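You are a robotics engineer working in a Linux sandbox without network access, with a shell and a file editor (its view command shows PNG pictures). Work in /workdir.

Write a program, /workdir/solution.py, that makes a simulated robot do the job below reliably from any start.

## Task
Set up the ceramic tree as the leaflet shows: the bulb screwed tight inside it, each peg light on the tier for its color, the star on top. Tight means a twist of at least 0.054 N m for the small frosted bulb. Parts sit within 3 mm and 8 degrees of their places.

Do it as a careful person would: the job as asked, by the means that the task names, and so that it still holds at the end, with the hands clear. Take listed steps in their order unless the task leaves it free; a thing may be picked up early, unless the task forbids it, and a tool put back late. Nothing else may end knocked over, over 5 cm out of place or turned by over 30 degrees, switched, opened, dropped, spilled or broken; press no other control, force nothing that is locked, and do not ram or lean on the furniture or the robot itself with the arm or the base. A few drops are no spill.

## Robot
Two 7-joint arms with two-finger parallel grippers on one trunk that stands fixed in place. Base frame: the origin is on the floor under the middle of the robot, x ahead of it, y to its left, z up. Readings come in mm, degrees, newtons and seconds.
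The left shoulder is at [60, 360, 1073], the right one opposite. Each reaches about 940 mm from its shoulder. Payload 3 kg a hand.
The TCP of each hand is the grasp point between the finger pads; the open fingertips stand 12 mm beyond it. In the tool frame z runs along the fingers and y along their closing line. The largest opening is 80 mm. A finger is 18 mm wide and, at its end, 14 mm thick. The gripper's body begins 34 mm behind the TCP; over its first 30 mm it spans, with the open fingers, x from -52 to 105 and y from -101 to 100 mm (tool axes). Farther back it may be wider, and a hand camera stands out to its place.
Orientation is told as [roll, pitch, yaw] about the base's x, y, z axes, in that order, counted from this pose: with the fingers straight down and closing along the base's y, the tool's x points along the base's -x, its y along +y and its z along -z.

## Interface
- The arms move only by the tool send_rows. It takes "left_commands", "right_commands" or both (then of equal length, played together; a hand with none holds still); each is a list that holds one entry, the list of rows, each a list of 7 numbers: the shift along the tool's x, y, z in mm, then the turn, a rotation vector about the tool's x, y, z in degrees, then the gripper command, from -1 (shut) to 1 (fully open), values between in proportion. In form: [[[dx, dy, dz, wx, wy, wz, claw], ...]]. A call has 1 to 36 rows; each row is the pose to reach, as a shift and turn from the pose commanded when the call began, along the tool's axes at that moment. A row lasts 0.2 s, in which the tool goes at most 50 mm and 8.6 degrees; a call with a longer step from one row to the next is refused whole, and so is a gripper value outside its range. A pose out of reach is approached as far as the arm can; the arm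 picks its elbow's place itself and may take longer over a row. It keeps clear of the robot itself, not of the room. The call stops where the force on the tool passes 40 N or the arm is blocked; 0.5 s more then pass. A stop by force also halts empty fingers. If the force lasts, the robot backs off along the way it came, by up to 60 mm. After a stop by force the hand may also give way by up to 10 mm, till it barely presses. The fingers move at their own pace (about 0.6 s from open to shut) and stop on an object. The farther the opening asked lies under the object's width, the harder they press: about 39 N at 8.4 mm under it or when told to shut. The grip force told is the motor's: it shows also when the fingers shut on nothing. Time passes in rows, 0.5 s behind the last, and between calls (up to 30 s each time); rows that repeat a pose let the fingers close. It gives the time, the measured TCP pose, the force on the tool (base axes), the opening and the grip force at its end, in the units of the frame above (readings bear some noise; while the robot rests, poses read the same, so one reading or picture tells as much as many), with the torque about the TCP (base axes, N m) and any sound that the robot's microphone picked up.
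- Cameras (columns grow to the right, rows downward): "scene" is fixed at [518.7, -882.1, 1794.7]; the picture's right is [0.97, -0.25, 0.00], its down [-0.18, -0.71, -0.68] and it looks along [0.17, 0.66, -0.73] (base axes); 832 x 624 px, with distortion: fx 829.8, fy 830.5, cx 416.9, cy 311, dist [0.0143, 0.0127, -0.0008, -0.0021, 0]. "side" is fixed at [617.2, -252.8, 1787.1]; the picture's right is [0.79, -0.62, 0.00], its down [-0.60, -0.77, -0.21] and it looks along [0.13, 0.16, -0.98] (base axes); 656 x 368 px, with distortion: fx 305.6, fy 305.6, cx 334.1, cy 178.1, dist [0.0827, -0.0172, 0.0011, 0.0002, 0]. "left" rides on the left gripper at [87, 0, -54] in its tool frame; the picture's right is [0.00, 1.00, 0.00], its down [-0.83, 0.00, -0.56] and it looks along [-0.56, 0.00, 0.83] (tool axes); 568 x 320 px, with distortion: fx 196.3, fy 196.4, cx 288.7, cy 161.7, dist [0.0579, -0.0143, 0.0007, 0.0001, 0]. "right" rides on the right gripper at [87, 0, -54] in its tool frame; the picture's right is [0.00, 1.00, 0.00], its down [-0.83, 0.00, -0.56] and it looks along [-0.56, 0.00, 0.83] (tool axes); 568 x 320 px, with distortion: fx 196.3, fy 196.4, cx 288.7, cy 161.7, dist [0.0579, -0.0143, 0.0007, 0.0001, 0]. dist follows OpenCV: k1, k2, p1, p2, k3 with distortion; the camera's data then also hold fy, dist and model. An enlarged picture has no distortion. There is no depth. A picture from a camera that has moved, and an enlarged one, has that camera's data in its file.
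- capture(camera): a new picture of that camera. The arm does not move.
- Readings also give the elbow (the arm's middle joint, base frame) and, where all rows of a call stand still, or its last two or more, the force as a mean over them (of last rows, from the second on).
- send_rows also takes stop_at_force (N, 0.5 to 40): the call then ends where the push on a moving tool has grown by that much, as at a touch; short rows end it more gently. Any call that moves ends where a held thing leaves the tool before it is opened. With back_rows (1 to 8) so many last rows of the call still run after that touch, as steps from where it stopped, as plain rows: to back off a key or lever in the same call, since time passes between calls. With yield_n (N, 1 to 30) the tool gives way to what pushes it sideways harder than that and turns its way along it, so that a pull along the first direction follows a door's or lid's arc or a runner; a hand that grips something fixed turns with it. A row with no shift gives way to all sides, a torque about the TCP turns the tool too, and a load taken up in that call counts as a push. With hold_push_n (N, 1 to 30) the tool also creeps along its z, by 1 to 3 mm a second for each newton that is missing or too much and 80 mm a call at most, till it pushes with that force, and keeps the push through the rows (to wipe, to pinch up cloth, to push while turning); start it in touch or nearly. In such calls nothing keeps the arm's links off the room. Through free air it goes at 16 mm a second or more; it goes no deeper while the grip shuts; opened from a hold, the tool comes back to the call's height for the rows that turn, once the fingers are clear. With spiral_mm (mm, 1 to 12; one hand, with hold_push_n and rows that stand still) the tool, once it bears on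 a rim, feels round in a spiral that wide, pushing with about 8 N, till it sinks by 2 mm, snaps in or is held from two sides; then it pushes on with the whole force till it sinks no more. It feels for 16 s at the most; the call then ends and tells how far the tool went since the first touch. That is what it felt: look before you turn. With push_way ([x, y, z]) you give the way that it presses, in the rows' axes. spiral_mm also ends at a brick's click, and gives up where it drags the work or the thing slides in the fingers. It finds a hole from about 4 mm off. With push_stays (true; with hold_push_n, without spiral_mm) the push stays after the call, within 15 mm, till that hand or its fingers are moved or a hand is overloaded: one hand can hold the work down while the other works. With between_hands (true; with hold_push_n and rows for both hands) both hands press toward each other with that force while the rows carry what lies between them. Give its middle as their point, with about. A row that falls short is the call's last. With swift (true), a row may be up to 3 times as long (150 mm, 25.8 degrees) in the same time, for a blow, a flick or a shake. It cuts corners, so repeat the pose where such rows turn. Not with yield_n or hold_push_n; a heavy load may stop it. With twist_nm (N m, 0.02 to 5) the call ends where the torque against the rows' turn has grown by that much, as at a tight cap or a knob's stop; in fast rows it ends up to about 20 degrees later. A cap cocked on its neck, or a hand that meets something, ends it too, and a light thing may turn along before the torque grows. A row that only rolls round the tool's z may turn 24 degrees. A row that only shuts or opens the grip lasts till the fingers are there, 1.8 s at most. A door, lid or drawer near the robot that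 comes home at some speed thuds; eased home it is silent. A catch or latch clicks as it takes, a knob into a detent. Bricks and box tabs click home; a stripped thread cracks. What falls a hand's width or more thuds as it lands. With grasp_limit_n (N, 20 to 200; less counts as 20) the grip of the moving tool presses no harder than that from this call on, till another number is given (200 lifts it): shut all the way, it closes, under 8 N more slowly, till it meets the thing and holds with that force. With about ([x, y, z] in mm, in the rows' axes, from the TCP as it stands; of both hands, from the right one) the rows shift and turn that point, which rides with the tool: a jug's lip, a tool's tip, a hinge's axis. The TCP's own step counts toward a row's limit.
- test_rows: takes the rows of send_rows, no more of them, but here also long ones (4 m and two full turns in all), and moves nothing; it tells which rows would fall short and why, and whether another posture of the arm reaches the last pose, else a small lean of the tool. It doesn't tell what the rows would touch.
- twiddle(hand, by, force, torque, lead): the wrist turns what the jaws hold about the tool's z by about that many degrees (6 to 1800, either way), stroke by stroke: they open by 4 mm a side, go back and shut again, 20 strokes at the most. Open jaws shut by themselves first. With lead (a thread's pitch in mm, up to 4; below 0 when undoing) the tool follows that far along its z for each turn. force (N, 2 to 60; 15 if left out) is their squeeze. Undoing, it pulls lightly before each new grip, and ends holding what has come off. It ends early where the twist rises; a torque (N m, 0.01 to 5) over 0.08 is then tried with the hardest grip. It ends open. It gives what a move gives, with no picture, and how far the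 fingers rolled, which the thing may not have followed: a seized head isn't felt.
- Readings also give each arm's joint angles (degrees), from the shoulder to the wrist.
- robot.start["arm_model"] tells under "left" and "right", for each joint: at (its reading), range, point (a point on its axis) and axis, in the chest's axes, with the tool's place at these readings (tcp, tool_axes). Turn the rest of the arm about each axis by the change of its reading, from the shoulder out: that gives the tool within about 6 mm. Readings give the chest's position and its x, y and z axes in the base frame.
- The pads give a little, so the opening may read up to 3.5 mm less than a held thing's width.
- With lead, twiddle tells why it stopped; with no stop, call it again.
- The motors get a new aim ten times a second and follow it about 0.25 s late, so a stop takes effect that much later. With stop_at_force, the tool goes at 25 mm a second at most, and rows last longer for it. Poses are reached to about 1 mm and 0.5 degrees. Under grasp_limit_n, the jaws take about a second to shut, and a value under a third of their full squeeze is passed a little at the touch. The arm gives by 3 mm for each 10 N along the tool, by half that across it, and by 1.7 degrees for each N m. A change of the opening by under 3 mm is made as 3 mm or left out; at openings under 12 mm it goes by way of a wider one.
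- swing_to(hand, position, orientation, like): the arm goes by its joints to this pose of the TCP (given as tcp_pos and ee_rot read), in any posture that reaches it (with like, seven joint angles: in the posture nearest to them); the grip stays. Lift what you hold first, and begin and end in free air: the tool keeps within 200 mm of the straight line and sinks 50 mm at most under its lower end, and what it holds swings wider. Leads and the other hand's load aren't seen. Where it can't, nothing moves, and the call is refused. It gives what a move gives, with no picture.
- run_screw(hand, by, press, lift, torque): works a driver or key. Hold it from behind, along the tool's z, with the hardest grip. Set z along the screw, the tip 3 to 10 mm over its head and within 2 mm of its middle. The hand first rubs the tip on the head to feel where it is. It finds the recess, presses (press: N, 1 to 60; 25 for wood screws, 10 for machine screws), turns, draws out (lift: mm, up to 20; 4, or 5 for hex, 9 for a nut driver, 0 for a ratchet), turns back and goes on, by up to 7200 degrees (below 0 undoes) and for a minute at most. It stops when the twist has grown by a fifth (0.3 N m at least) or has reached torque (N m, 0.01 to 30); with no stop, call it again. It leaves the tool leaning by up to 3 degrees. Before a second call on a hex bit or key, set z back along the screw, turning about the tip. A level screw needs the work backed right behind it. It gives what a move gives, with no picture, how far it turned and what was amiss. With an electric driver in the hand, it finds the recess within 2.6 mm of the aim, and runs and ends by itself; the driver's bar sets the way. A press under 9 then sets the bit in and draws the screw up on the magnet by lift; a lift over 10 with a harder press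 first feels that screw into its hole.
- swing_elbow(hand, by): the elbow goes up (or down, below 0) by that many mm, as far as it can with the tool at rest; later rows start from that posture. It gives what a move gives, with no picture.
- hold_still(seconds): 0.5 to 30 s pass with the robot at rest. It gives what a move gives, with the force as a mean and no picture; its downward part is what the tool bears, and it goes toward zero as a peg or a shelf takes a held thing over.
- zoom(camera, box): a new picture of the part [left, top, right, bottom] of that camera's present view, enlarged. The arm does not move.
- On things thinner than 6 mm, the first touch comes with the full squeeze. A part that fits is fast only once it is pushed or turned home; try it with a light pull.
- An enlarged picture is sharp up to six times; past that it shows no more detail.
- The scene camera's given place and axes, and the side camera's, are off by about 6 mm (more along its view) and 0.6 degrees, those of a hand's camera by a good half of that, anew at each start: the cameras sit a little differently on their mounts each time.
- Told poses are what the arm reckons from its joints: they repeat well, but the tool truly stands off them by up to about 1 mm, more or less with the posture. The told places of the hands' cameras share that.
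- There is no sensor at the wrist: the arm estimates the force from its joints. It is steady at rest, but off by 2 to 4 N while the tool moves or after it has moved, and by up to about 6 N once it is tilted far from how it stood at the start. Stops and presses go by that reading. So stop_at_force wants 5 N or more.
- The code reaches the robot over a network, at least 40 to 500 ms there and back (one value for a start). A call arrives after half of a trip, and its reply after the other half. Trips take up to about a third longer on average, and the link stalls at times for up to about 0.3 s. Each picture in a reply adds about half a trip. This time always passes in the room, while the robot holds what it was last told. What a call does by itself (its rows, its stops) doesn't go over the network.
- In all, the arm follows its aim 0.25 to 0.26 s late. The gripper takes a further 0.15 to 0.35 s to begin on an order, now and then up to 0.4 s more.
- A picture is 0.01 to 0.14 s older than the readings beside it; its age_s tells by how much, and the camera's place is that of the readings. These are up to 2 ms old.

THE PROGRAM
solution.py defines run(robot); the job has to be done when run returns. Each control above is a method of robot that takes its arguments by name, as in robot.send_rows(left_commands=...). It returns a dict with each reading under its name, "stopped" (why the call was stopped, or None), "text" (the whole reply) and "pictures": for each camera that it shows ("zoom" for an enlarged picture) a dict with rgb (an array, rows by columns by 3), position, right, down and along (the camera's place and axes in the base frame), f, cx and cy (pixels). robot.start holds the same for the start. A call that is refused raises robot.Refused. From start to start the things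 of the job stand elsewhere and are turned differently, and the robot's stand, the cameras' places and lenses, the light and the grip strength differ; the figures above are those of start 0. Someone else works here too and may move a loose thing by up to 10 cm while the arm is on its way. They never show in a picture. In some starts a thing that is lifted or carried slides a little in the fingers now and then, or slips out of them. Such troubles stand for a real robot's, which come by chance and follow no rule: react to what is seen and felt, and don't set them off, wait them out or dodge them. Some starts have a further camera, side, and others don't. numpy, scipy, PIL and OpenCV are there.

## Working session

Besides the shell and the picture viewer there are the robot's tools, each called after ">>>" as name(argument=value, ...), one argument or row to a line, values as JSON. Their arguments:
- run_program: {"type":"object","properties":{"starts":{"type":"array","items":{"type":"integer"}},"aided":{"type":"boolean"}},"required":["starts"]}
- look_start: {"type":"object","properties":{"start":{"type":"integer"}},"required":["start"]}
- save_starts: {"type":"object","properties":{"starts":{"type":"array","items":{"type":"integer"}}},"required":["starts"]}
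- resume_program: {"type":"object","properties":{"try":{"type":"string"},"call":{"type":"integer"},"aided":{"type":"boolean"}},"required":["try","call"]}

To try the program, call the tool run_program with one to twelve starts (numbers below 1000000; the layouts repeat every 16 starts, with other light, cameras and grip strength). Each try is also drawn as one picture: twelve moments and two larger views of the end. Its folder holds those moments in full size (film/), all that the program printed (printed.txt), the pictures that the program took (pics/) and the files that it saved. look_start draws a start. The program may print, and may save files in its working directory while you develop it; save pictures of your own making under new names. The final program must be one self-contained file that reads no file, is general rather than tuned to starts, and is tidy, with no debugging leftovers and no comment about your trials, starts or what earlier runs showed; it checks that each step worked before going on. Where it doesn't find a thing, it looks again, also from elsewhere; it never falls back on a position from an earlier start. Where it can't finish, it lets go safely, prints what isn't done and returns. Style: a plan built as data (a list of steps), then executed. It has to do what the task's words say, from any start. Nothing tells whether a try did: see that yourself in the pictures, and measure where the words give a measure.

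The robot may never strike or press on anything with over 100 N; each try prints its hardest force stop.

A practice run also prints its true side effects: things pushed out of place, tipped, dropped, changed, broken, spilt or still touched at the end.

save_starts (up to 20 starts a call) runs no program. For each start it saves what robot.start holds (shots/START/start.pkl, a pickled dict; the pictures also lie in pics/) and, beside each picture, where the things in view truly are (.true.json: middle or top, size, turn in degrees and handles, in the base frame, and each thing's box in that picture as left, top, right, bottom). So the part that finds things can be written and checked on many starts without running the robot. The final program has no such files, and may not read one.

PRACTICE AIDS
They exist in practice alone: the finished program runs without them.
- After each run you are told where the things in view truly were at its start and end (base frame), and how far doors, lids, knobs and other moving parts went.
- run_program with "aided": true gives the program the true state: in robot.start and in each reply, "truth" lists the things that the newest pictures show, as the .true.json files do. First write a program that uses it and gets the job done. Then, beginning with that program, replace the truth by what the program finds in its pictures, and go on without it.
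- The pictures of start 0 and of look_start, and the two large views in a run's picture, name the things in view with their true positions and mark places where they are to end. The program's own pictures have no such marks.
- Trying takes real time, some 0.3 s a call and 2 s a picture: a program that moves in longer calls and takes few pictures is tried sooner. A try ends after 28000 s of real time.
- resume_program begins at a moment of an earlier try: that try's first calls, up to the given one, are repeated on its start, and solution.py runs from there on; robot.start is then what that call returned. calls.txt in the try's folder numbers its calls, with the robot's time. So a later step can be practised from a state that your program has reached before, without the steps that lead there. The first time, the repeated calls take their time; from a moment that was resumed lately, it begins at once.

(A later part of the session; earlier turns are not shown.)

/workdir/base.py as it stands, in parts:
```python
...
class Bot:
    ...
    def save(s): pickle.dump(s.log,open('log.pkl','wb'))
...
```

```bash
cd /workdir && sed -n 174,181p runs/043_start6016/dbg.txt | cut -c1-330; sed -n 616,625p runs/043_start6016/dbg.txt | cut -c1-260; cat src/d_arms.py
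```

```text
[ 145  363.8] MOVE left bulb seat lying [659.6 460.  766.1] [ 0.  50.  75.2] -> [667.4  49.6 823.1] [  0.  -40.   29.9] cost 1.60 skew 0.0 w 22
[ 146  371.3]      send_rows l [675.2 513.  820.7] [ 0.4 38.8 43.5] w 34.6 F [0.1 1.2 0. ] Tz 0.14 J [  4  66 -41  62  46 104   7] E [ 377  390 1143]   
[ 147  373.9]      send_rows l [681.1 511.9 823.9] [-0.9 49.3 71.9] w 34.6 F [-0.1 -0.2 -0.6] Tz 0.13 J [ -1  63 -38  69  62 104  26] E [ 371  417 1157]  stopped in row 10 (left hand): the arm was blocked (hand on something outside); the commanded pose is now the measured one 
[ 147  373.9] TROUBLE run:2356 | <lambda>:2334 | mount:2233 | <genexpr>:2233 | transfer:2096 | pick:2441 | reach_for:1967 | travel:1783 | move:2447 | move:1044 the left arm was held up
[ 148  375.5]      send_rows l [680.9 512.1 824.1] [-0.9 49.3 71.8] w 34.6 F [-0.1 -0.2 -0.7] Tz 0.13 J [ -1  63 -38  69  62 104  26] E [ 371  417 1157]   
[ 149  376.6]      send_rows l [681.7 513.7 825.2] [-1.  49.2 71.8] w 34.6 F [0.7 0.4 0.9] Tz -0.02 J [ -1  63 -38  69  62 104  26] E [ 370  418 1156]  stopped in row 2 (left hand): the arm was blocked (hand on something outside); the commanded pose is now the measured one 
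[ 150  381.2]      send_rows l [ 599.7  330.6 1099.7] [-0.1 -0.1 -0. ] w 34.6 F [ 0.4 -0.3 -1.9] Tz -0.05 J [ 64  -5 -59 117  -4  65   6] E [ 130  377 1391]   
[ 152  384.4]      send_rows l [ 600.   109.5 1100.1] [-0.1 -0.1 -0. ] w 34.6 F [1.8 0.2 0.5] Tz 0.12 J [ 73  11 -52 105   9  68  18] E [ 154  274 1374]   
[ 478 1151.0]      send_rows r [ 717.5 -269.8  810.1] [  0.2 -25.9  89.8] w 23.0 F [-1.2  1.5  0.3] Tz -0.1 J [   5   41   -2   99   40   46 -116] E [ 330 -339 1256]   
[ 479 1151.0]   fit locate yellow [477, 479] q 0.68 moved [ 0.1 -0.5  0.2] turn [0. 0. 0.] ERR [-0.2  1.8  0.6] tilt 0.0/0
[ 479 1151.0]   fit stayed yellow [479] q 0.68 moved [ 0.2 -0.6  0.2] turn [0. 0. 0.] ERR [-0.   1.2  0.8] tilt 0.0/0
[ 480 1153.7]      send_rows r [ 717.3 -259.   788.5] [  0.2 -25.9  89.8] w 23.0 F [-0.5  2.5 -1. ] Tz 0.1 J [   6   44   -2   98   41   44 -117] E [ 337 -332 1243]   
[ 481 1155.8]      send_rows r [ 717.3 -259.2  788.3] [  0.2 -25.9  90. ] w 11.2 F [-0.4  2.2  0.3] Tz 0.05 J [   6   44   -2   98   41   44 -117] E [ 338 -332 1243] {'grasp_limit_n': 20}  
[ 482 1158.5]      send_rows r [ 717.3 -259.9  834.3] [  0.1 -25.9  90. ] w 11.2 F [-0.2  3.5  0.3] Tz 0.02 J [   6   39   -3  100   39   47 -114] E [ 321 -334 1268]   
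[ 483 1160.7]      send_rows r [ 706.6 -126.6  904.6] [  0.1 -25.6 102.5] w 0.0 F [-0.5  2.6 -0.8] Tz 0.03 J [  16   35   -1   94   33   55 -108] E [ 301 -295 1283]  stopped in row 8 (right hand): the held thing left the tool; the commanded pose is now the mea
[ 483 1160.7] TROUBLE run:2356 | <lambda>:2334 | mount:2233 | <genexpr>:2233 | transfer:2100 | place:2108 | insert:2026 | bring_over:1997 | travel:1783 | move:2447 | move:1042 the yellow part slipped out of the fingers
[ 484 1162.7]   WORLD yellow peg light [ 751. -189.  781.] -> [ 759. -189.  778.] tcp dist 151
[ 484 1162.7]      send_rows r [ 706.7 -126.5  904.7] [  0.1 -25.8 102.5] w 24.0 F [-2.1  2.9 -0.4] Tz 0.13 J [  15   35   -1   94   33   55 -108] E [ 301 -295 1283]   


# ------------------------------------------------------------------------------------------------ arms

UPPER_ARM, FOREARM, WRIST_OFFSET, HAND_LENGTH = 326.6, 392.7, 88.0, 207.0
# Parts of a hand's picture as (left, top, right, bottom), in focal lengths from its centre.
WIDE_WINDOW = (-0.793, -0.651, 0.796, 0.246)    # shows the table but not the fingers
FINGER_WINDOW = (-0.482, 0.175, 0.485, 0.72)


class Trouble(Exception):
    """Something did not go as planned."""


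def camera_of(picture):
    camera, axes = frame(picture["position"]), [picture[way] for way in ("right", "down", "along")]
    camera[:3, :3] = Rotation.from_matrix(np.transpose(axes)).as_matrix()
    return camera


class Hand:
    """One arm with its gripper and camera."""

    def __init__(self, robot, name):
        self.robot, self.name, self.side = robot, name, 1 if name == "left" else -1
        self.shoulder = np.add(robot.start["chest position"], robot.start["arm_model"][name]["point"][1])
        self.home = tool_frame(self.shoulder + [430, 90 * self.side, 30])
        self.note(robot.start)
        self.aim = self.tool    # the pose that the arm holds to, which is what rows count from
        self.lens = robot.start["pictures"][name]
        self.mount = inv(self.tool) @ camera_of(self.lens)
        self.gain = self.home_joints = None
        self.opening = min(self.width, 80.0)
        self.grip = Grip(np.eye(4), 0, air=50)
        self.load = self.grasp = self.source = None
        self.way_out, self.mishaps = [], []

    def note(self, reply):
        self.reply = reply
        self.tool = tool_frame(self.reading("tcp_pos"), self.reading("ee_rot"))
        self.width = float(self.reading("width"))

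    def reading(self, name):
        return np.array(self.reply[f"{self.name}_{name}"], float)

    def call(self, control, **arguments):
        try:
            reply = getattr(self.robot, control)(**arguments)
        except self.robot.Refused as refusal:
            raise Trouble(f"{control} was refused: {refusal}") from refusal
        if "clock" in reply:
            self.note(reply)
        return reply

    def wrist(self, tools, swing=0.0):
        """Roughly where the wrist joint is for these tool poses, and its axis; the arm may swing it round the tool."""
        along = axis_of(tools)
        flange = place_of(tools) - HAND_LENGTH * along
        axis = unit(np.cross(flange - self.shoulder, along))
        axis = axis * np.cos(np.radians(swing)) + np.cross(along, axis) * np.sin(np.radians(swing))
        return flange - WRIST_OFFSET * np.cross(along, axis), axis

    def joints(self, tools):
        """Roughly where the wrist and the elbow are for these tool poses."""
        wrist = self.wrist(tools)[0] - self.shoulder
        span, line = norm(wrist, axis=-1, keepdims=True), unit(wrist)
        run = (UPPER_ARM ** 2 - FOREARM ** 2 + span ** 2) / (2 * span)
        elbow = line * run + unit(UP - line * line[..., 2:]) * np.sqrt(np.maximum(UPPER_ARM ** 2 - run ** 2, 0))
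        return self.shoulder + wrist, self.shoulder + elbow

    def middle_yaw(self, tools):
        """The yaw at which the last joint is in the middle of its range."""
        return bearing(place_of(tools) - self.shoulder) - 45 * self.side

    def roll(self, tools):
        return wrapped(bearing(-tools[..., :3, 0]) - self.middle_yaw(tools))

    def strain(self, tools):
        """How awkward these poses are for the arm: near 0 at ease, infinite out of reach."""
        wrist, elbow = self.joints(tools)
        span, roll = norm(wrist - self.shoulder, axis=-1), np.abs(self.roll(tools))
        forward = np.sum(axis_of(tools) * unit((wrist - self.shoulder) * [1, 1, 0]), axis=-1)
        bend = elevation(wrist - elbow) + np.degrees(np.arctan2(-axis_of(tools)[..., 2], forward)) - 12
        cost = np.interp(span, [680, 704, 716], [0, 0.6, 2]) + (roll / 150) ** 4 + np.maximum(5 - bend, 0) / 50
        return np.where((span < 716) & (roll < 152) & (bend > -24), cost, np.inf)

    @contextmanager
    def minding(self, tool):
        """Remembers this tool pose if there is trouble."""
        try:
            yield
        except Trouble:
            self.mishaps.append(tool)
            raise

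    def wariness(self, tools):
        """A cost for poses like those at which something went wrong before."""
        gaps = [apart(tools, mishap) for mishap in self.mishaps]
        return sum(1.2 * np.exp(-(shift / 25) ** 2 - (turn / 20) ** 2) for shift, turn in gaps)

    def path(self, stops, step, turn):
        """Poses on eased straight legs from the first stop through the others, at most `step` and `turn` apart."""
        stops = np.array(stops)
        values = np.c_[place_of(stops), orientation_of(stops)[:, :2], self.middle_yaw(stops) + self.roll(stops)]
        legs = []
        for start, end in zip(values, values[1:]):
            count = int(1.5 * max(norm(end[:3] - start[:3]) / step, norm(end[3:] - start[3:]) / turn)) + 1
            share = np.arange(1, count + 1)[:, None] / count
            legs.append(start + (end - start) * share ** 2 * (3 - 2 * share))
        values = np.vstack(legs)
        poses = shifted(np.tile(np.eye(4), (len(values), 1, 1)), values[:, :3])
        poses[:, :3, :3] = Rotation.from_euler("xyz", values[:, 3:], degrees=True).as_matrix()
        return poses @ FINGERS_DOWN

    def rows(self, poses):
        relative = inv(self.aim) @ np.array(poses)
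        turns = Rotation.from_matrix(relative[:, :3, :3]).as_rotvec(degrees=True)
        for before, turn in zip(turns, turns[1:]):
            if norm(turn - before) > 180:
                turn -= 360 * unit(turn)
        return np.c_[place_of(relative), turns, np.full(len(turns), self.opening / 40 - 1)]

    def act(self, control, **arguments):
        """Runs a control after which the arm holds to where it has come."""
        reply = self.call(control, **arguments)
        self.aim = self.tool
        return reply

    def send(self, poses, **options):
        """Sends poses as rows, and tells why the arm stopped if it did."""
        short = max(apart(self.tool, poses[-1])) < 25
        stopped = self.act("send_rows", **{f"{self.name}_commands": [self.rows(poses).tolist()]}, **options)["stopped"]
        if not (stopped or "hold_push_n" in options):
            if short or self.force() > 7:
                self.aim = poses[-1]
            elif self.miss(poses[-1]) < 2.5:
                self.aim = blend(poses[-1], self.tool, 0.25)
        return stopped

    def can_follow(self, stops):
        poses = self.path([self.tool, *stops], 60, 25)
        rows = self.rows(poses)[np.unique(np.linspace(0, len(poses) - 1, 36).round().astype(int))]
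        with suppress(Trouble):
            reply = self.call("test_rows", **{f"{self.name}_commands": [rows.tolist()]})
            return f"{self.name} hand would fall short" not in reply
        return True

    def force(self):
        return norm(self.reading("contact_force"))

    def miss(self, tool):
        return norm(place_of(self.tool) - place_of(tool))

    def at_home(self):
        return max(apart(self.tool, self.home)) < 13

    def move(self, *stops, speed=40.0, exact=False):
        """Goes through the stops at up to `speed` mm a row; if `exact`, it makes up for what it missed the last by."""
        poses = [*self.path([self.tool, *stops], speed, 8.0), stops[-1], stops[-1]]
        while poses:
            count = np.sum(np.cumsum(norm(self.rows(poses[:36])[:, 3:6], axis=1) > 170) == 0)
            stopped = self.send(poses[:count])
            if self.load and (self.width < 3 or "left the tool" in (stopped or "")):
                kind, self.load = self.load.kind, None
                raise Trouble(f"the {kind} part slipped out of the fingers")
            if stopped or self.miss(poses[count - 1]) > 12 or self.force() > 22:
                raise Trouble(f"the {self.name} arm was held up")
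            poses = poses[count:]
        if exact and self.miss(stops[-1]) > 1.1:
            self.aim = self.tool
            self.send([stops[-1]] * 2)

    def feel_to(self, tool):
        """Goes slowly to a pose, or till the tool touches something."""
        self.send(self.path([self.tool, tool], max(3, self.miss(tool) / 20), 8.0), stop_at_force=7)

    def set_fingers(self, opening, **options):
        self.opening = opening
        self.send([self.aim] * 4, **options)

    def ease_posture(self):
        """At home: brings the joints back to how they first stood there."""
        joints = self.reading("joint angles")
        if self.home_joints is None:
            self.home_joints = joints
        elif np.abs(joints - self.home_joints).max() > 15:
            self.act("swing_to", hand=self.name, position=place_of(self.home).tolist(), orientation=[0, 0, 0],
                     like=self.home_joints.tolist())

    def zoom(self, window):
        box = np.multiply(window, self.lens["f"]) + [self.lens["cx"], self.lens["cy"]] * 2
        picture = self.call("zoom", camera=self.name, box=box.round().astype(int).tolist())["pictures"]["zoom"]
        if self.gain is None:
            self.gain = 1 / table_colour(picture["rgb"].astype(np.float32))
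        load = Part(self.load.kind, self.tool @ self.grasp).hulls() if self.load else []
        return View(picture, self.tool @ self.mount, self.tool, self.gain, self.width, load)

    def look(self, points, margin):
        """An enlarged picture that shows these points and `margin` mm round them."""
        local = carry(inv(self.tool @ self.mount), points)
        depth = np.maximum(local[:, 2:], 30)
        low, high = ((local[:, :2] - margin) / depth).min(0), ((local[:, :2] + margin) / depth).max(0)
        corner, size = np.divide([(-self.lens["cx"], -self.lens["cy"]), self.lens["rgb"].shape[1::-1]], self.lens["f"])
        half = size * np.clip(np.max((high - low) / size), 1 / 6, 1) / 2
        middle = np.clip((low + high) / 2, corner + half, corner + size - half)
        return self.zoom([*(middle - half), *(middle + half)])

    def calibrate(self):
        """Finds how the camera truly sits on the gripper, and tells whether that worked."""
        if self.gain is None:
            self.zoom(WIDE_WINDOW)
        mount, agreed = true_mount(self.zoom(FINGER_WINDOW))
        if agreed > 0.6:
            self.mount = mount
        return agreed > 0.6
```

```bash
cd /workdir && ls runs/042_start6016/pics | grep png | head -50 | tr '\n' ' '; echo; cat runs/042_start6016/pics/079_zoom.json; echo; cat runs/042_start6016/pics/082_zoom.json; echo; cat runs/042_start6016/pics/136_zoom.json; echo; grep -n "def search_near" -A25 src/c_search.py; grep -n "def gauge" -A14 src/f_scene.py; grep -n "def level" -A22 src/f_scene.py
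```

```text
000_left.png 000_right.png 000_scene.png 000_side.png 005_zoom.png 006_zoom.png 010_zoom.png 011_zoom.png 015_zoom.png 018_zoom.png 020_zoom.png 024_zoom.png 027_zoom.png 029_zoom.png 033_zoom.png 036_zoom.png 042_zoom.png 044_zoom.png 050_zoom.png 053_zoom.png 060_zoom.png 062_zoom.png 074_zoom.png 079_zoom.png 082_zoom.png 087_zoom.png 089_zoom.png 091_zoom.png 095_zoom.png 097_zoom.png 099_zoom.png 103_zoom.png 105_zoom.png 109_zoom.png 111_zoom.png 116_zoom.png 119_zoom.png 122_zoom.png 124_zoom.png 136_zoom.png 138_zoom.png 143_zoom.png 145_zoom.png 147_zoom.png 152_zoom.png 154_zoom.png 156_zoom.png 160_zoom.png 162_zoom.png 167_zoom.png 
{"position": [650.9, 446.9, 907.7], "right": [0.9856, -0.1686, -0.0032], "down": [-0.1376, -0.8147, 0.5633], "along": [-0.0976, -0.5548, -0.8262], "f": 1160.7, "cx": 273.4, "cy": 193.0, "age_s": 0.037}
{"position": [650.6, 446.7, 852.9], "right": [0.9856, -0.1689, -0.0033], "down": [-0.1378, -0.8148, 0.5631], "along": [-0.0978, -0.5545, -0.8264], "f": 1166.9, "cx": 270.4, "cy": -93.1, "age_s": 0.038}
{"position": [610.1, 502.4, 858.6], "right": [0.5019, 0.865, -0.0017], "down": [0.5057, -0.2918, 0.8119], "along": [0.7017, -0.4083, -0.5838], "f": 1120.1, "cx": 296.4, "cy": 180.4, "age_s": 0.024}
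109:def search_near(views, part, others, table):
110-    """A stand-in for the part where close views show it, if it has moved a little; None if they don't show it."""
111-    if part.kind in BIG_PARTS:
112-        edges, offsets = edges_of(part, views, others), lattice((18, 2), (18, 2), (0, 1))
113-        results = [best_shift(views, edges, part.pose @ frame(yaw=turn), offsets, 1.5)
114-                   for turn in np.arange(-15, 15, 2.5)]
115-        return Part(part.kind, max(results, key=lambda result: result[0])[1])
116-    floor = part.lowest() - table
117-    known = [other for other in others if other is not part]
118-    return next(iter(search(part.kind, 1, views, known, table, (-3, floor + 30))), None)
119-
120-
121-def hole_darkness(views, tree):
122-    """How dark the places of the tree's holes are against the glaze round them."""
123-    total = 0.0
124-    for view, tier in itertools.product(views, TIERS[:3]):
125-        mouths = carry(tree, tier.mouths())
126-        outward = unit(mouths - place_of(tree) - tier.hole_height * UP)
127-        mouths = mouths[np.sum(outward * unit(view.eye - mouths), axis=1) > -0.1]
128-        light = view.rgb[..., 1]
129-        inside = view.sample(light, view.project(mouths[:, None] + ring(1, -1, 4))).mean(1)
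130-        around = view.sample(light, view.project(mouths[:, None] + ring(5.3, 0, 10)))
131-        total += np.nansum(np.clip(1 - inside / (np.sort(around, axis=1)[:, 2] + 0.01), 0, 0.5))
132-    return total
133-
134-
77:    def gauge(self, part):
78-        """Corrects the table's height from a part that was seen from close by, if it rests on the bare table."""
79-        error = part.lowest() - self.ground.height
80-        if abs(error) < 7 and part.base is None and self.ground.bare(part.middle):
81-            self.gaugings += 1
82-            self.level(self.ground.height + error * max(1 / (self.gaugings + 0.2), 0.3))
83-
84-    @contextmanager
85-    def supposing(self, poses=(), without=()):
86-        """For a while, some parts are elsewhere and others are gone."""
87-        before = [(part, part.pose) for part in self.parts]
88-        for part, pose in poses:
89-            self.set_pose(part, pose)
90-        self.parts = [part for part in self.parts if part not in without]
91-        try:
67:    def level(self, height):
68-        """Sets the table's height, and lets the parts that are about there rest on it, on a board or in its holes."""
69-        before, self.ground.height = self.ground.height, height
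70-        for part in self.loose("stand", *COUNTS):
71-            standing = (0, BOARD_HIGH - STEM) if part.kind in PEG_COLOURS else (0,)
72-            rises = np.array(standing if part.upright else (0, BOARD_LOW, BOARD_HIGH))
73-            gaps = np.abs(max(part.lowest(), min(before, height)) - rises - [[before], [height]]).min(0)
74-            if gaps.min() < 4.4:
75-                self.set_pose(part, shifted(part.pose, (height + rises[np.argmin(gaps)] - part.lowest()) * UP))
76-
77-    def gauge(self, part):
78-        """Corrects the table's height from a part that was seen from close by, if it rests on the bare table."""
79-        error = part.lowest() - self.ground.height
80-        if abs(error) < 7 and part.base is None and self.ground.bare(part.middle):
81-            self.gaugings += 1
82-            self.level(self.ground.height + error * max(1 / (self.gaugings + 0.2), 0.3))
83-
84-    @contextmanager
85-    def supposing(self, poses=(), without=()):
86-        """For a while, some parts are elsewhere and others are gone."""
87-        before = [(part, part.pose) for part in self.parts]
88-        for part, pose in poses:
89-            self.set_pose(part, pose)
```

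```bash
cd /workdir && ls runs/043_start6016/film; python3 -c "
from PIL import Image
import glob
a=Image.open('runs/043_start6016/pics/000_scene.png').convert('RGB');b=Image.open('runs/043_start6016/pics/000_side.png').convert('RGB')
M=Image.new('RGB',(a.width+b.width,a.height));M.paste(a,(0,0));M.paste(b,(a.width,0));M.save('tmp/m.png')"; grep -l "something outside" runs/0[34]*/dbg.txt | tr '\n' ' '; echo; ls -d runs/0[34]*/dbg.txt | wc -l; grep -h "something outside" runs/0[34]*/dbg.txt | cut -c1-150
```

```text
00_0s.png
01_38s.png
02_102s.png
03_152s.png
04_220s.png
05_316s.png
06_488s.png
07_752s.png
08_928s.png
09_1085s.png
10_1334s.png
11_1509s.png
runs/035_start4001/dbg.txt runs/043_start6016/dbg.txt 
44
[  98  325.2]      send_rows r [888.3 -58.4 791.5] [   0.    50.8 -159.8] w 4.1 F [ 1.6 -1.1 -2. ] Tz 0.31 J [   8   83   17   46  -58    4 -142] E [ 
[ 147  373.9]      send_rows l [681.1 511.9 823.9] [-0.9 49.3 71.9] w 34.6 F [-0.1 -0.2 -0.6] Tz 0.13 J [ -1  63 -38  69  62 104  26] E [ 371  417 115
[ 149  376.6]      send_rows l [681.7 513.7 825.2] [-1.  49.2 71.8] w 34.6 F [0.7 0.4 0.9] Tz -0.02 J [ -1  63 -38  69  62 104  26] E [ 370  418 1156]
```

View /workdir/tmp/m.png

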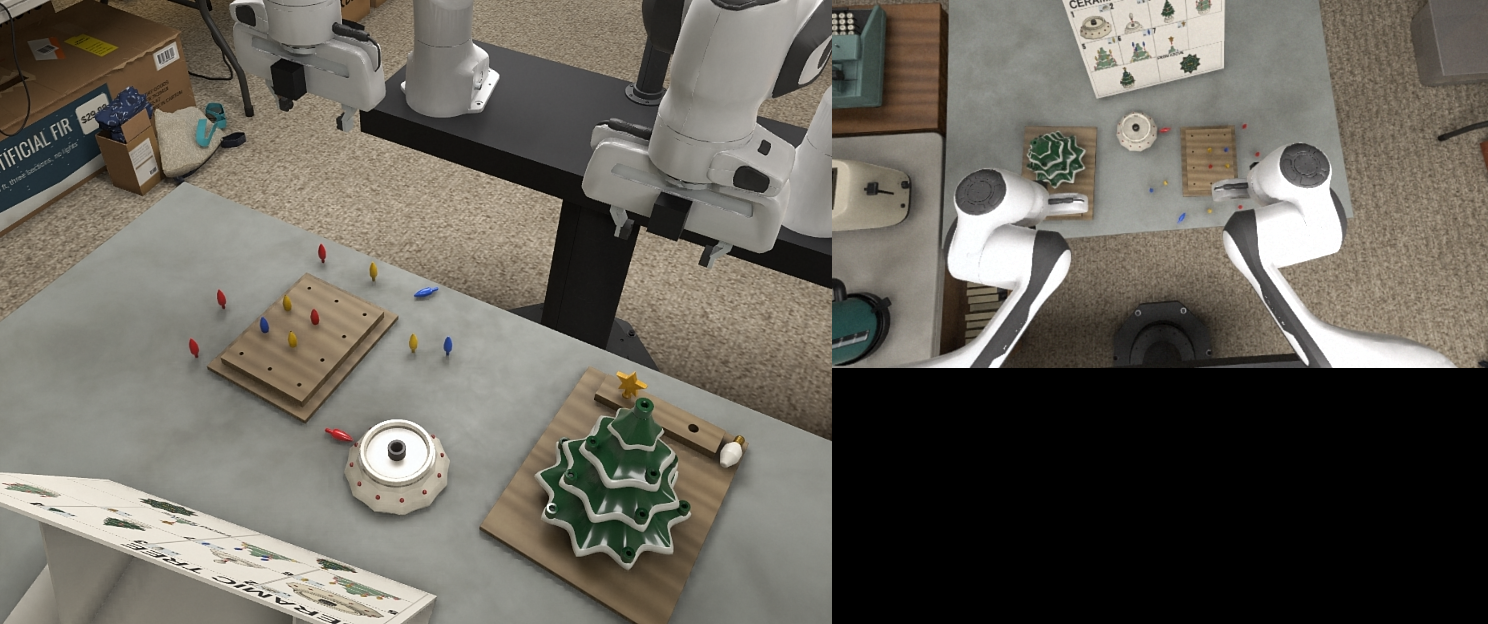

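```bash
cd /workdir && cat src/e_plan.py; sed -n 134,270p src/c_search.py
```

```text
# ------------------------------------------------------------------------------------------------ grips

@dataclass(eq=False)
class Grip:
    """A way to hold a part: `tool` is the tool's pose in the part's frame."""
    tool: np.ndarray
    width: float
    handicap: float = 0.0
    direct: bool = True     # whether the part can go to its seat in this grip
    skew: float = 0.0       # by how much the closing fingers turn a lying part
    air: float = 12.0

    @property
    def opening(self):
        return self.width + self.air + 0.4 * abs(self.skew)

    @property
    def levels(self):
        """Whether a part that lay aslant is set down level from this grip."""
        return not self.direct and abs(self.tool[2, 1]) < 0.5

    @property
    def approach(self):
        return swivelled(self.tool, self.skew)


def hold(lean, height, ahead=0.0, spin=0.0, flipped=False):
    """The fingers lean toward the part's axis, which passes `ahead` of the TCP; the camera is low unless flipped."""
    return frame(yaw=spin) @ tool_frame((-ahead, 0, height), (0, -lean, 0)) @ frame(yaw=180 * flipped)


def swivelled(tool, turn):
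    """A hold on a lying part, turned about the vertical."""
    pivot = tool[2, 3] * UP
    return frame(pivot, roll=turn) @ shifted(tool, -pivot)


def tip_depth(lean):
    """How far the fingertips are under the TCP in a hold on a lying part."""
    return 9.5 * np.sin(np.radians(lean)) + 6.5 * abs(np.cos(np.radians(lean))) + 2.5


def hold_lying(lean, height, radius, flipped=False):
    """A hold in which the fingertips stay just over what the part lies on."""
    return hold(lean, height, tip_depth(lean) + 1 - 0.87 * radius, flipped=flipped)


def standing_grips(width, height, ahead):
    """Grips on a standing round part; those that open less far, or that can only park it, come second."""
    holds = [(hold(lean, height, ahead), handicap, True) for lean, handicap in ((26, 0), (31, 0.2), (20, 0.3))]
    holds += [(hold(lean, height, min(lean, 5), flipped=True), 0.6 + lean / 100, False) for lean in (0, 25, 35, 41, 46)]
    holds.append((hold(47, height - 4.5, 10, flipped=True), 1.9, False))
    return [Grip(tool, width, handicap + extra, direct, air=air)
            for tool, handicap, direct in holds for air, extra in ((12, 0), (7, 0.45))]


def lying_grips(radius, length, necks, leans):
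    """Grips across a lying round part at its (height, width) necks, of which the first is the best, and end to end."""
    grips = [Grip(hold_lying(lean, necks[0][0], radius), necks[0][1], 0.6 + max(lean - 50, 0) / 12) for lean in leans]
    for lean, flipped in itertools.product((40, 50, 70, 90, 110, 130, 140), (False, True)):
        handicap = 1 + abs(lean - 90) / 100
        grips += [Grip(hold_lying(lean, height, radius, flipped), width, handicap + 0.7 * rank + abs(skew) / 15,
                       False, skew, 10) for rank, (height, width) in enumerate(necks) for skew in range(-60, 61, 15)]
        endwise = swivelled(hold_lying(lean, length / 2, radius, flipped), 90)
        grips += [Grip(shifted(endwise, (0, aside, 0)), length, handicap + 0.9 + abs(aside) / 5, False)
                  for aside in ((-5.5, 0, 5.5) if 60 < lean < 120 else (0,))]
    return grips


def flat_star_grips():
    """Grips on the tips of the two level arms of a star that lies on either face."""
    return [Grip(frame(yaw=spin) @ hold_lying(lean, 43.7, 4.3, flipped), 40, 1 + abs(lean - 50) / 100,
                 direct=lean < 61 and not flipped)
            for spin in (90, -90) for lean in (40, 45, 53, 60, 90, 120, 140) for flipped in (False, True)]


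def rolling_grips(shape):
    """Shut fingers that touch the top of a lying round part."""
    return [Grip(hold(lean, shape.middle, tip_depth(lean) + shape.balls[:, 3].max(), flipped=flipped), 0,
                 abs(lean - 90) / 30, False, air=3)
            for lean in (50, 70, 90, 110, 130) for flipped in (False, True)]


def pulling_grips():
    """Shut fingers hooked behind the near side of the stand's rim."""
    grips = []
    for lean, flipped in itertools.product((42, 50), (False, True)):
        ahead = 29 + 9.5 * np.sin(np.radians(lean)) - 6.5 * np.cos(np.radians(lean))
        tool = hold(lean, RIM_TOP + tip_depth(90 - lean) - 2.5, ahead, flipped=flipped)
        grips.append(Grip(tool, 0, 0.5 * flipped, False, air=3))
    return grips


@dataclass
class Handling:
    standing: list  # grips
    lying: list
    force: float
    lift: float     # how far it is raised before it is carried
    heights: tuple  # how far above its seat it is aimed, is checked for having gone in, and is let go
    speed: float
    round: bool = True
    sight: tuple = (25, STEM)   # the radius and the height of a ring round its seat that must be in the picture

    def grips(self, upright, direct):
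        grips = self.standing if upright else self.standing + self.lying
        return sorted((grip for grip in grips if grip.direct or not direct), key=lambda grip: grip.handicap)


PEG_HANDLING = Handling(standing_grips(11.6, 26.7, 7),
                        lying_grips(5.9, 39, [(21, 11.6), (13, 11.6), (29, 11.6)], (45, 53, 60)),
                        20, 46, (14.5, 6, 1.4), 30)
HANDLING = {
    **{colour: PEG_HANDLING for colour in PEG_COLOURS},
    "bulb": Handling(standing_grips(22, 33, 5), lying_grips(11, 53, [(31, 22), (7, 11.4)], (40, 45, 53)),
                     20, 46, (11, 1.5, 0.3), 30, sight=(50, -20)),
    "star": Handling([Grip(hold(lean, 39, 0, spin, flipped), 8, lean / 80 + 0.2 * flipped, air=16)
                      for lean in (0, 15, 25) for spin in (0, 180) for flipped in (False, True)],
                     flat_star_grips(), 20, 40, (15, 5.5, 1.5), 25, False),
    "stand": Handling([Grip(hold(lean, height, flipped=flipped), 22, lean / 100 + 0.1 * flipped + (lean > 40))
                       for lean, height in ((0, 48), (15, 49.5), (22, 50), (30, 50.2), (38, 50.2), (46, 50.2))
                       for flipped in (False, True)], [], 200, 12, (12, 0, 0), 18),
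    "tree": Handling([Grip(hold(0, 197, spin=spin), 18, air=18) for spin in range(0, 360, 30)], [],
                     200, 12, (63, 4, 0), 16, False),
}
SCREW_GRIP = Grip(hold(0, 35), 22, air=14)


def levelling(part):
    """The turn about its middle that brings a round part level if it lies aslant, with its x axis pointing down."""
    slant, middle = 90 - tilt_of(part.pose), part.shape.middle * UP
    return frame(middle, pitch=slant if HANDLING[part.kind].round and abs(slant) < 21 else 0) @ frame(-middle)


def equal_poses(part, levelled):
    """The poses that look like the part's; in the first, a round part's x axis points down."""
    if not HANDLING[part.kind].round:
        return part.pose[None]
    return part.pose @ frame(yaw=bearing(-part.pose[2])) @ (levelling(part) if levelled else np.eye(4)) @ SPINS


# ------------------------------------------------------------------------------------------------ free space

ROOMY = 12.0    # a gap that needs no care


def gripper_boxes(grip):
    """(corner, corner, rounding) of boxes that hold the gripper, with some air, while its fingers move."""
    inner, outer = grip.width / 2, grip.opening / 2
    boxes = [((-9, inner, -6), (9, outer + 15, 12), 2.5), ((-11, inner + 9, -34), (11, outer + 27, -6), 2.0)]
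    boxes += [(np.multiply(low, (1, -1, 1)), np.multiply(high, (1, -1, 1)), edge) for low, high, edge in boxes]
    return boxes + [((-23, -104, -62), (23, 104, -31), 8.0), ((-33, -105, -118), (33, 105, -56), 10.0),
                    ((-56, -16, -94), (-25, 16, -48), 3.0)]


WRIST_BALLS = np.array([(95, 0, -69, 27), (45, 0, -90, 14), (65, 0, -82, 14),
                        (0, 0, -150, 60), (0, 0, -210, 70)], float)


class Space:
    """The room that is left between some parts, the ground and the far end of the work place."""

    def __init__(self, ground, parts):
        self.ground, boards = ground, ground.balls()
        self.balls = np.vstack([boards, *(part.balls() + [0, 0, 0, self.berth(part)] for part in parts)])
        self.index, self.first_part = cKDTree(self.balls[:, :3]), len(boards)

    def berth(self, part):
        """A peg that stands free topples at a touch, and is given more room."""
        return 1.5 * (part.kind in PEG_COLOURS and part.upright and part.lowest() < self.ground.height + 5)

    def room(self, points):
        """The level distance from the points to the nearest thing."""
        return np.min(cdist(points[:, :2], self.balls[:, :2]) - self.balls[:, 3], axis=1)

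    def gaps(self, tools, centres, radii, half=np.zeros(3)):
        """For each tool pose, the narrowest gap round its rounded boxes, which lie along the tool's axes.

        To come close to the table or a board does no harm, so gaps to these count up to 2 mm more.
        """
        count, flat = centres.shape[1], centres.reshape(-1, 3)
        pairs = cKDTree(flat).sparse_distance_matrix(self.index, norm(half) + radii.max() + 9 + ROOMY,
                                                     output_type="ndarray")
        owner, balls = pairs["i"] // count, self.balls[pairs["j"]]
        local = np.einsum("nk,nkj->nj", balls[:, :3] - flat[pairs["i"]], tools[owner, :3, :3])
        near = norm(np.maximum(np.abs(local) - half, 0), axis=1) - radii[pairs["i"] % count] - balls[:, 3]
        extent = (np.abs(tools[:, :3, :3]) @ half)[:, None] + radii[:, None]
        height = centres[..., 2] - extent[..., 2] - self.ground.height
        behind = self.ground.far_end + 0.45 * height - centres[..., 0] - extent[..., 0]
        gaps = np.minimum(height + 2 * height.clip(0, 1), behind).min(1).clip(max=ROOMY)
        np.minimum.at(gaps, owner, near + 2 * near.clip(0, 1) * (pairs["j"] < self.first_part))
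        return gaps

    def ball_gaps(self, tools, balls):
        return self.gaps(tools, carry(tools, balls[:, :3]), balls[:, 3])

    def arm_gaps(self, hand, grip, tools):
        wrist, elbow = hand.joints(tools)
        forearm = wrist[:, None] + unit(elbow - wrist)[:, None] * np.array([0, 70, 140, 210])[:, None]
        wrists = [hand.wrist(tools, swing) for swing in (-35, 0, 35)]
        bulges = np.stack([joint + 82 * axis for joint, axis in wrists], axis=1)
        gaps = [self.gaps(tools, forearm, np.full(4, 75.0)), self.gaps(tools, bulges[:, 1:2], np.full(1, 50.0)),
                self.gaps(tools, bulges[:, ::2], np.full(2, 58.0)).clip(1), self.ball_gaps(tools, WRIST_BALLS)]
        for low, high, edge in gripper_boxes(grip):
            gaps.append(self.gaps(tools, carry(tools, [np.add(low, high) / 2]), np.array([edge]),
                                  np.abs(np.subtract(high, low)) / 2 - edge))
        return np.min(gaps, axis=0)

    def cost(self, hand, grip, tools, stops, load=None):
        """What it costs to pass the stops (back, rise, out) at each of these tool poses; `load` is held at the last."""
        paths = np.stack([backed(tools, *stop) for stop in stops], axis=1)
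        cost = hand.strain(paths).max(1) + hand.wariness(tools)
        cost[(np.abs(tools[:, 2, 1]) > 0.14) | (tools[:, 2, 2] > -0.45)] = np.inf
        live = np.isfinite(cost)
        if live.any():
            gaps = self.arm_gaps(hand, grip, paths[live].reshape(-1, 4, 4)).reshape(-1, len(stops)).min(1)
            if load is not None:
                gaps = np.minimum(gaps, self.ball_gaps(paths[live, -1], load) + 2)
            cost[live] += np.where(gaps > 0.3, (1 - gaps / ROOMY) ** 2 + 2 * np.exp(-gaps.clip(0) / 1.2), np.inf)
        return cost

    def route(self, hand, grip, start, end, load=None):
        """The stops of a short and low way between two tool poses that keeps clear of things; None if there is none."""
        low = min(start[2, 3], end[2, 3])
        for rise, pull in sorted(itertools.product((0, 20, 45, 80, 130, 190, 260, 330), (0, 60, 130, 200)),
                                 key=lambda option: option[0] + 1.5 * option[1]):
            vias = [shifted(tool, max(low + rise - tool[2, 3], 0) * UP
                            + pull * unit((hand.shoulder - place_of(tool)) * [1, 1, 0])) for tool in (start, end)]
            tools = np.vstack([start[None], hand.path([start, *vias, end], 12, 6)])
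            wrong = ~np.isfinite(hand.strain(tools))
            if wrong[np.argmin(wrong):-1].any():
                continue
            gaps = self.arm_gaps(hand, grip, tools)
            if load is not None:
                gaps = np.minimum(gaps, self.ball_gaps(tools, load))
            need = [min(gaps[k], 4) - 1 + 0.15 * norm(place_of(tools) - place_of(tools[k]), axis=1) for k in (0, -1)]
            if np.all(gaps >= np.min(need, axis=0).clip(max=9)):
                return [via for via, tool in zip(vias, (start, end)) if norm(via - tool) > 1] + [end]
        return None

def search_tree(views, foot_heights, known):
    """The tree, found by its green body and then by its rims; None if the pictures don't show it."""
    eyes = np.mean([view.eye for view in views], axis=0)
    spots = lattice((500, 10), (700, 10), (0, 1)) + [eyes[0] + 200, eyes[1], np.mean(foot_heights)]
    body = np.vstack([ring(45, 45, 6), ring(30, 90, 5), ring(15, 135, 4), [[0, 0, 175]]])
    seen = np.array([view.sample(cv2.blur(view.mask("green").astype(np.float32), (15, 15)),
                                 view.project(spots[:, None] + body)) for view in views])
    green = np.nansum(seen, axis=(0, 2)) / (np.isfinite(seen).sum((0, 2)) + len(body))
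    if green.max() < 0.2:
        return None
    spot = spots[green > 0.9 * green.max()].mean(0)
    views = [views[k] for k in np.argsort(-np.nansum(seen[:, np.argmax(green)], axis=1))[:3]]
    offsets = np.vstack([lattice((24, 3), (24, 3), (0, 1)) + (height - spot[2]) * UP for height in foot_heights])

    def edges(view, pose):
        for colour, points, normals in rim_edges(view, Part("tree", pose), np.zeros(view.size, np.uint8)):
            yield colour, points[::3], normals[::3]

    _, pose = max((best_shift(views, edges, frame(spot, yaw=yaw), offsets, 2.5) for yaw in range(0, 180, 5)),
                  key=lambda result: result[0])
    tree = Part("tree", pose)
    pose, agreed = fit_resting(views, tree, known, foot_heights[0], 4, 3.5)
    pose = max((pose, pose @ frame(yaw=180)), key=lambda option: hole_darkness(views, option))
    return Part("tree", pose) if agreed > 0.45 else None


def search_stand(views, foot_heights):
    """The stand, found by its ring of red dots; None if the pictures don't show it."""
    cell, size, border = 2.5, np.array([400, 560]), 24
    corner = np.r_[np.mean([view.eye for view in views], axis=0)[:2] + [200, 0] - cell * size / 2, 0]
    specks = [cv2.morphologyEx(view.contrast("red"), cv2.MORPH_TOPHAT, np.ones((9, 9), np.uint8)) for view in views]
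    specks = [cv2.GaussianBlur(cv2.dilate(np.clip(image / 0.2 - 0.4, 0, 1), None), (0, 0), 1) for image in specks]
    square = np.float32([[0, 0], [1, 0], [1, 1], [0, 1]]) * 60 + size / 2
    options = []
    for height in foot_heights:
        points = corner + np.c_[square * cell, np.full(4, height + STAND_DOTS[0, 2])]
        plan = sum(cv2.warpPerspective(image, cv2.getPerspectiveTransform(
            np.float32(view.project(points)), np.float32(square)), tuple(size)) for view, image in zip(views, specks))
        plan = np.sqrt(plan.T.clip(max=3))
        for yaw in np.arange(0, 30, 2.5):
            starts = np.round(carry(frame(yaw=yaw), STAND_DOTS)[:, :2] / cell).astype(int) + border
            score = sum(plan[x:x + size[0] - 2 * border, y:y + size[1] - 2 * border] for x, y in starts)
            best = np.add(np.unravel_index(np.argmax(score), score.shape), border)
            options.append((score.max() / len(STAND_DOTS), frame(corner + [*best * cell, height], yaw=yaw)))
    score, pose = max(options, key=lambda option: option[0])
    stand = Part("stand", pose)
    stand.pose, _ = fit_resting(views, stand, (), pose[2, 3], 3, 2.5)
    return stand if score > 1 else None


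class Board:
    """A flat wooden board with a raised block on it."""

    def __init__(self, pose, half, block_shift, block_half):
        self.pose, self.half = pose, half
        self.filling = np.vstack([slab(half, BOARD_LOW), slab(block_half, BOARD_HIGH) + [block_shift, 0, 0, 0]])

    def balls(self):
        return balls_at(carry(self.pose, self.filling[:, :3]), self.filling[:, 3])


def slab(half, top):
    """Balls that fill a slab."""
    def grid(inset, step):
        spans = [np.linspace(inset - side, side - inset, int(2 * side / step) + 2) for side in half]
        return np.array([(x, y, top - inset) for x in spans[0] for y in spans[1]])

    edge = grid(2, 3.0)
    edge = edge[np.any(np.abs(edge[:, :2]) > half - 2.1, axis=1)]
    return np.vstack([balls_at(edge, 2.6), balls_at(grid(8, 8.0), 8.5)])


class Ground:
    """The table top and the wooden boards on it, from what the pictures show between the parts."""
    CELL = 2.0

    def __init__(self, views, parts, height):
        self.height, self.far_end = height, 0.0
        middles = np.array([part.middle for part in parts])
        self.corner = middles[:, :2].min(0) - 220
        counts = ((middles[:, :2].max(0) + 220 - self.corner) / self.CELL).astype(int)
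        self.top = self.outline(self.share(views, parts, "table", counts, 0) > 0.6)
        self.boards = [self.board(pose, half, parts) for pose, half in self.rectangles(views, parts)]

    def share(self, views, parts, colour, counts, rise):
        """For each cell, the share of the pictures with a free view of it that show it in this colour."""
        cells = self.corner + self.CELL * np.stack(np.mgrid[:counts[0], :counts[1]], axis=-1)
        points, evidence = np.dstack([cells, np.full(counts, self.height + rise)]), Evidence(views, parts)
        votes = np.array([view.sample(np.where(evidence.covered(view), np.nan, view.mask(colour)), view.project(points))
                          for view in views])
        return np.nansum(votes, axis=0) / np.maximum(np.isfinite(votes).sum(0), 1)

    def outline(self, bare):
        """For each cell, how far it lies inside the table's edge."""
        labels, _ = ndimage.label(ndimage.binary_opening(bare, iterations=4))
        largest = labels == np.argmax(np.bincount(labels[labels > 0]))
        top = cv2.fillConvexPoly(np.zeros(bare.shape, np.uint8), cv2.convexHull(cv2.findNonZero(np.uint8(largest))), 1)
        return ndimage.distance_transform_edt(np.pad(top, 1))[1:-1, 1:-1] * self.CELL

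    def rectangles(self, views, parts):
        """Yields the pose and the half size of each large patch of wood on the table."""
        wood = self.share(views, parts, "wood", self.top.shape, BOARD_LOW) > 0.7
        labels, count = ndimage.label(ndimage.binary_opening(wood, iterations=2) & (self.top > 3))
        for label in range(1, count + 1):
            cells = self.corner + self.CELL * np.argwhere(labels == label)
            if len(cells) * self.CELL ** 2 > 12000:
                middle, size, turn = cv2.minAreaRect(cells.astype(np.float32))
                yield frame([*middle, 0], yaw=turn + 90 * (size[0] < size[1])), np.sort(size)[::-1] / 2 + 1

    @staticmethod
    def board(pose, half, parts):
        """The tree's board, with the star's block at one end, or else the pegs' board."""
        stars = [carry(inv(pose), part.middle) for part in parts if part.kind == "star"]
        if stars and np.all(np.abs(stars[0][:2]) < half):
            return Board(pose, half, np.sign(stars[0][0]) * (half[0] - 31), np.array([21, 83]))
        return Board(pose, half, 0, half - 13)

    def update(self, views, parts):
        """Notes how far back the parts show that there is room, and where the boards are if they are seen whole."""
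        self.far_end = max(self.far_end, *(part.middle[0] + 85 for part in parts))
        for (pose, half), board in itertools.product(self.rectangles(views, parts), self.boards):
            if np.abs(half - board.half).max() < 5 and norm(place_of(pose) - place_of(board.pose)) < 130:
                turn = wrapped(yaw_of(pose) - yaw_of(board.pose), 180)
                board.pose = frame(place_of(pose), yaw=yaw_of(board.pose) + turn)

    def balls(self):
        return np.vstack([np.zeros((1, 4))] + [board.balls() for board in self.boards]) + [0, 0, self.height, 0]

    def bare(self, point):
        """Whether no board lies under the point."""
        return norm(self.balls()[:, :2] - point[:2], axis=1).min() > 7

    def inside(self, points):
        """How far the points lie inside the table's edge."""
        cells = (np.atleast_2d(points)[:, :2] - self.corner) / self.CELL
        return ndimage.map_coordinates(self.top, cells.T, order=1)
```

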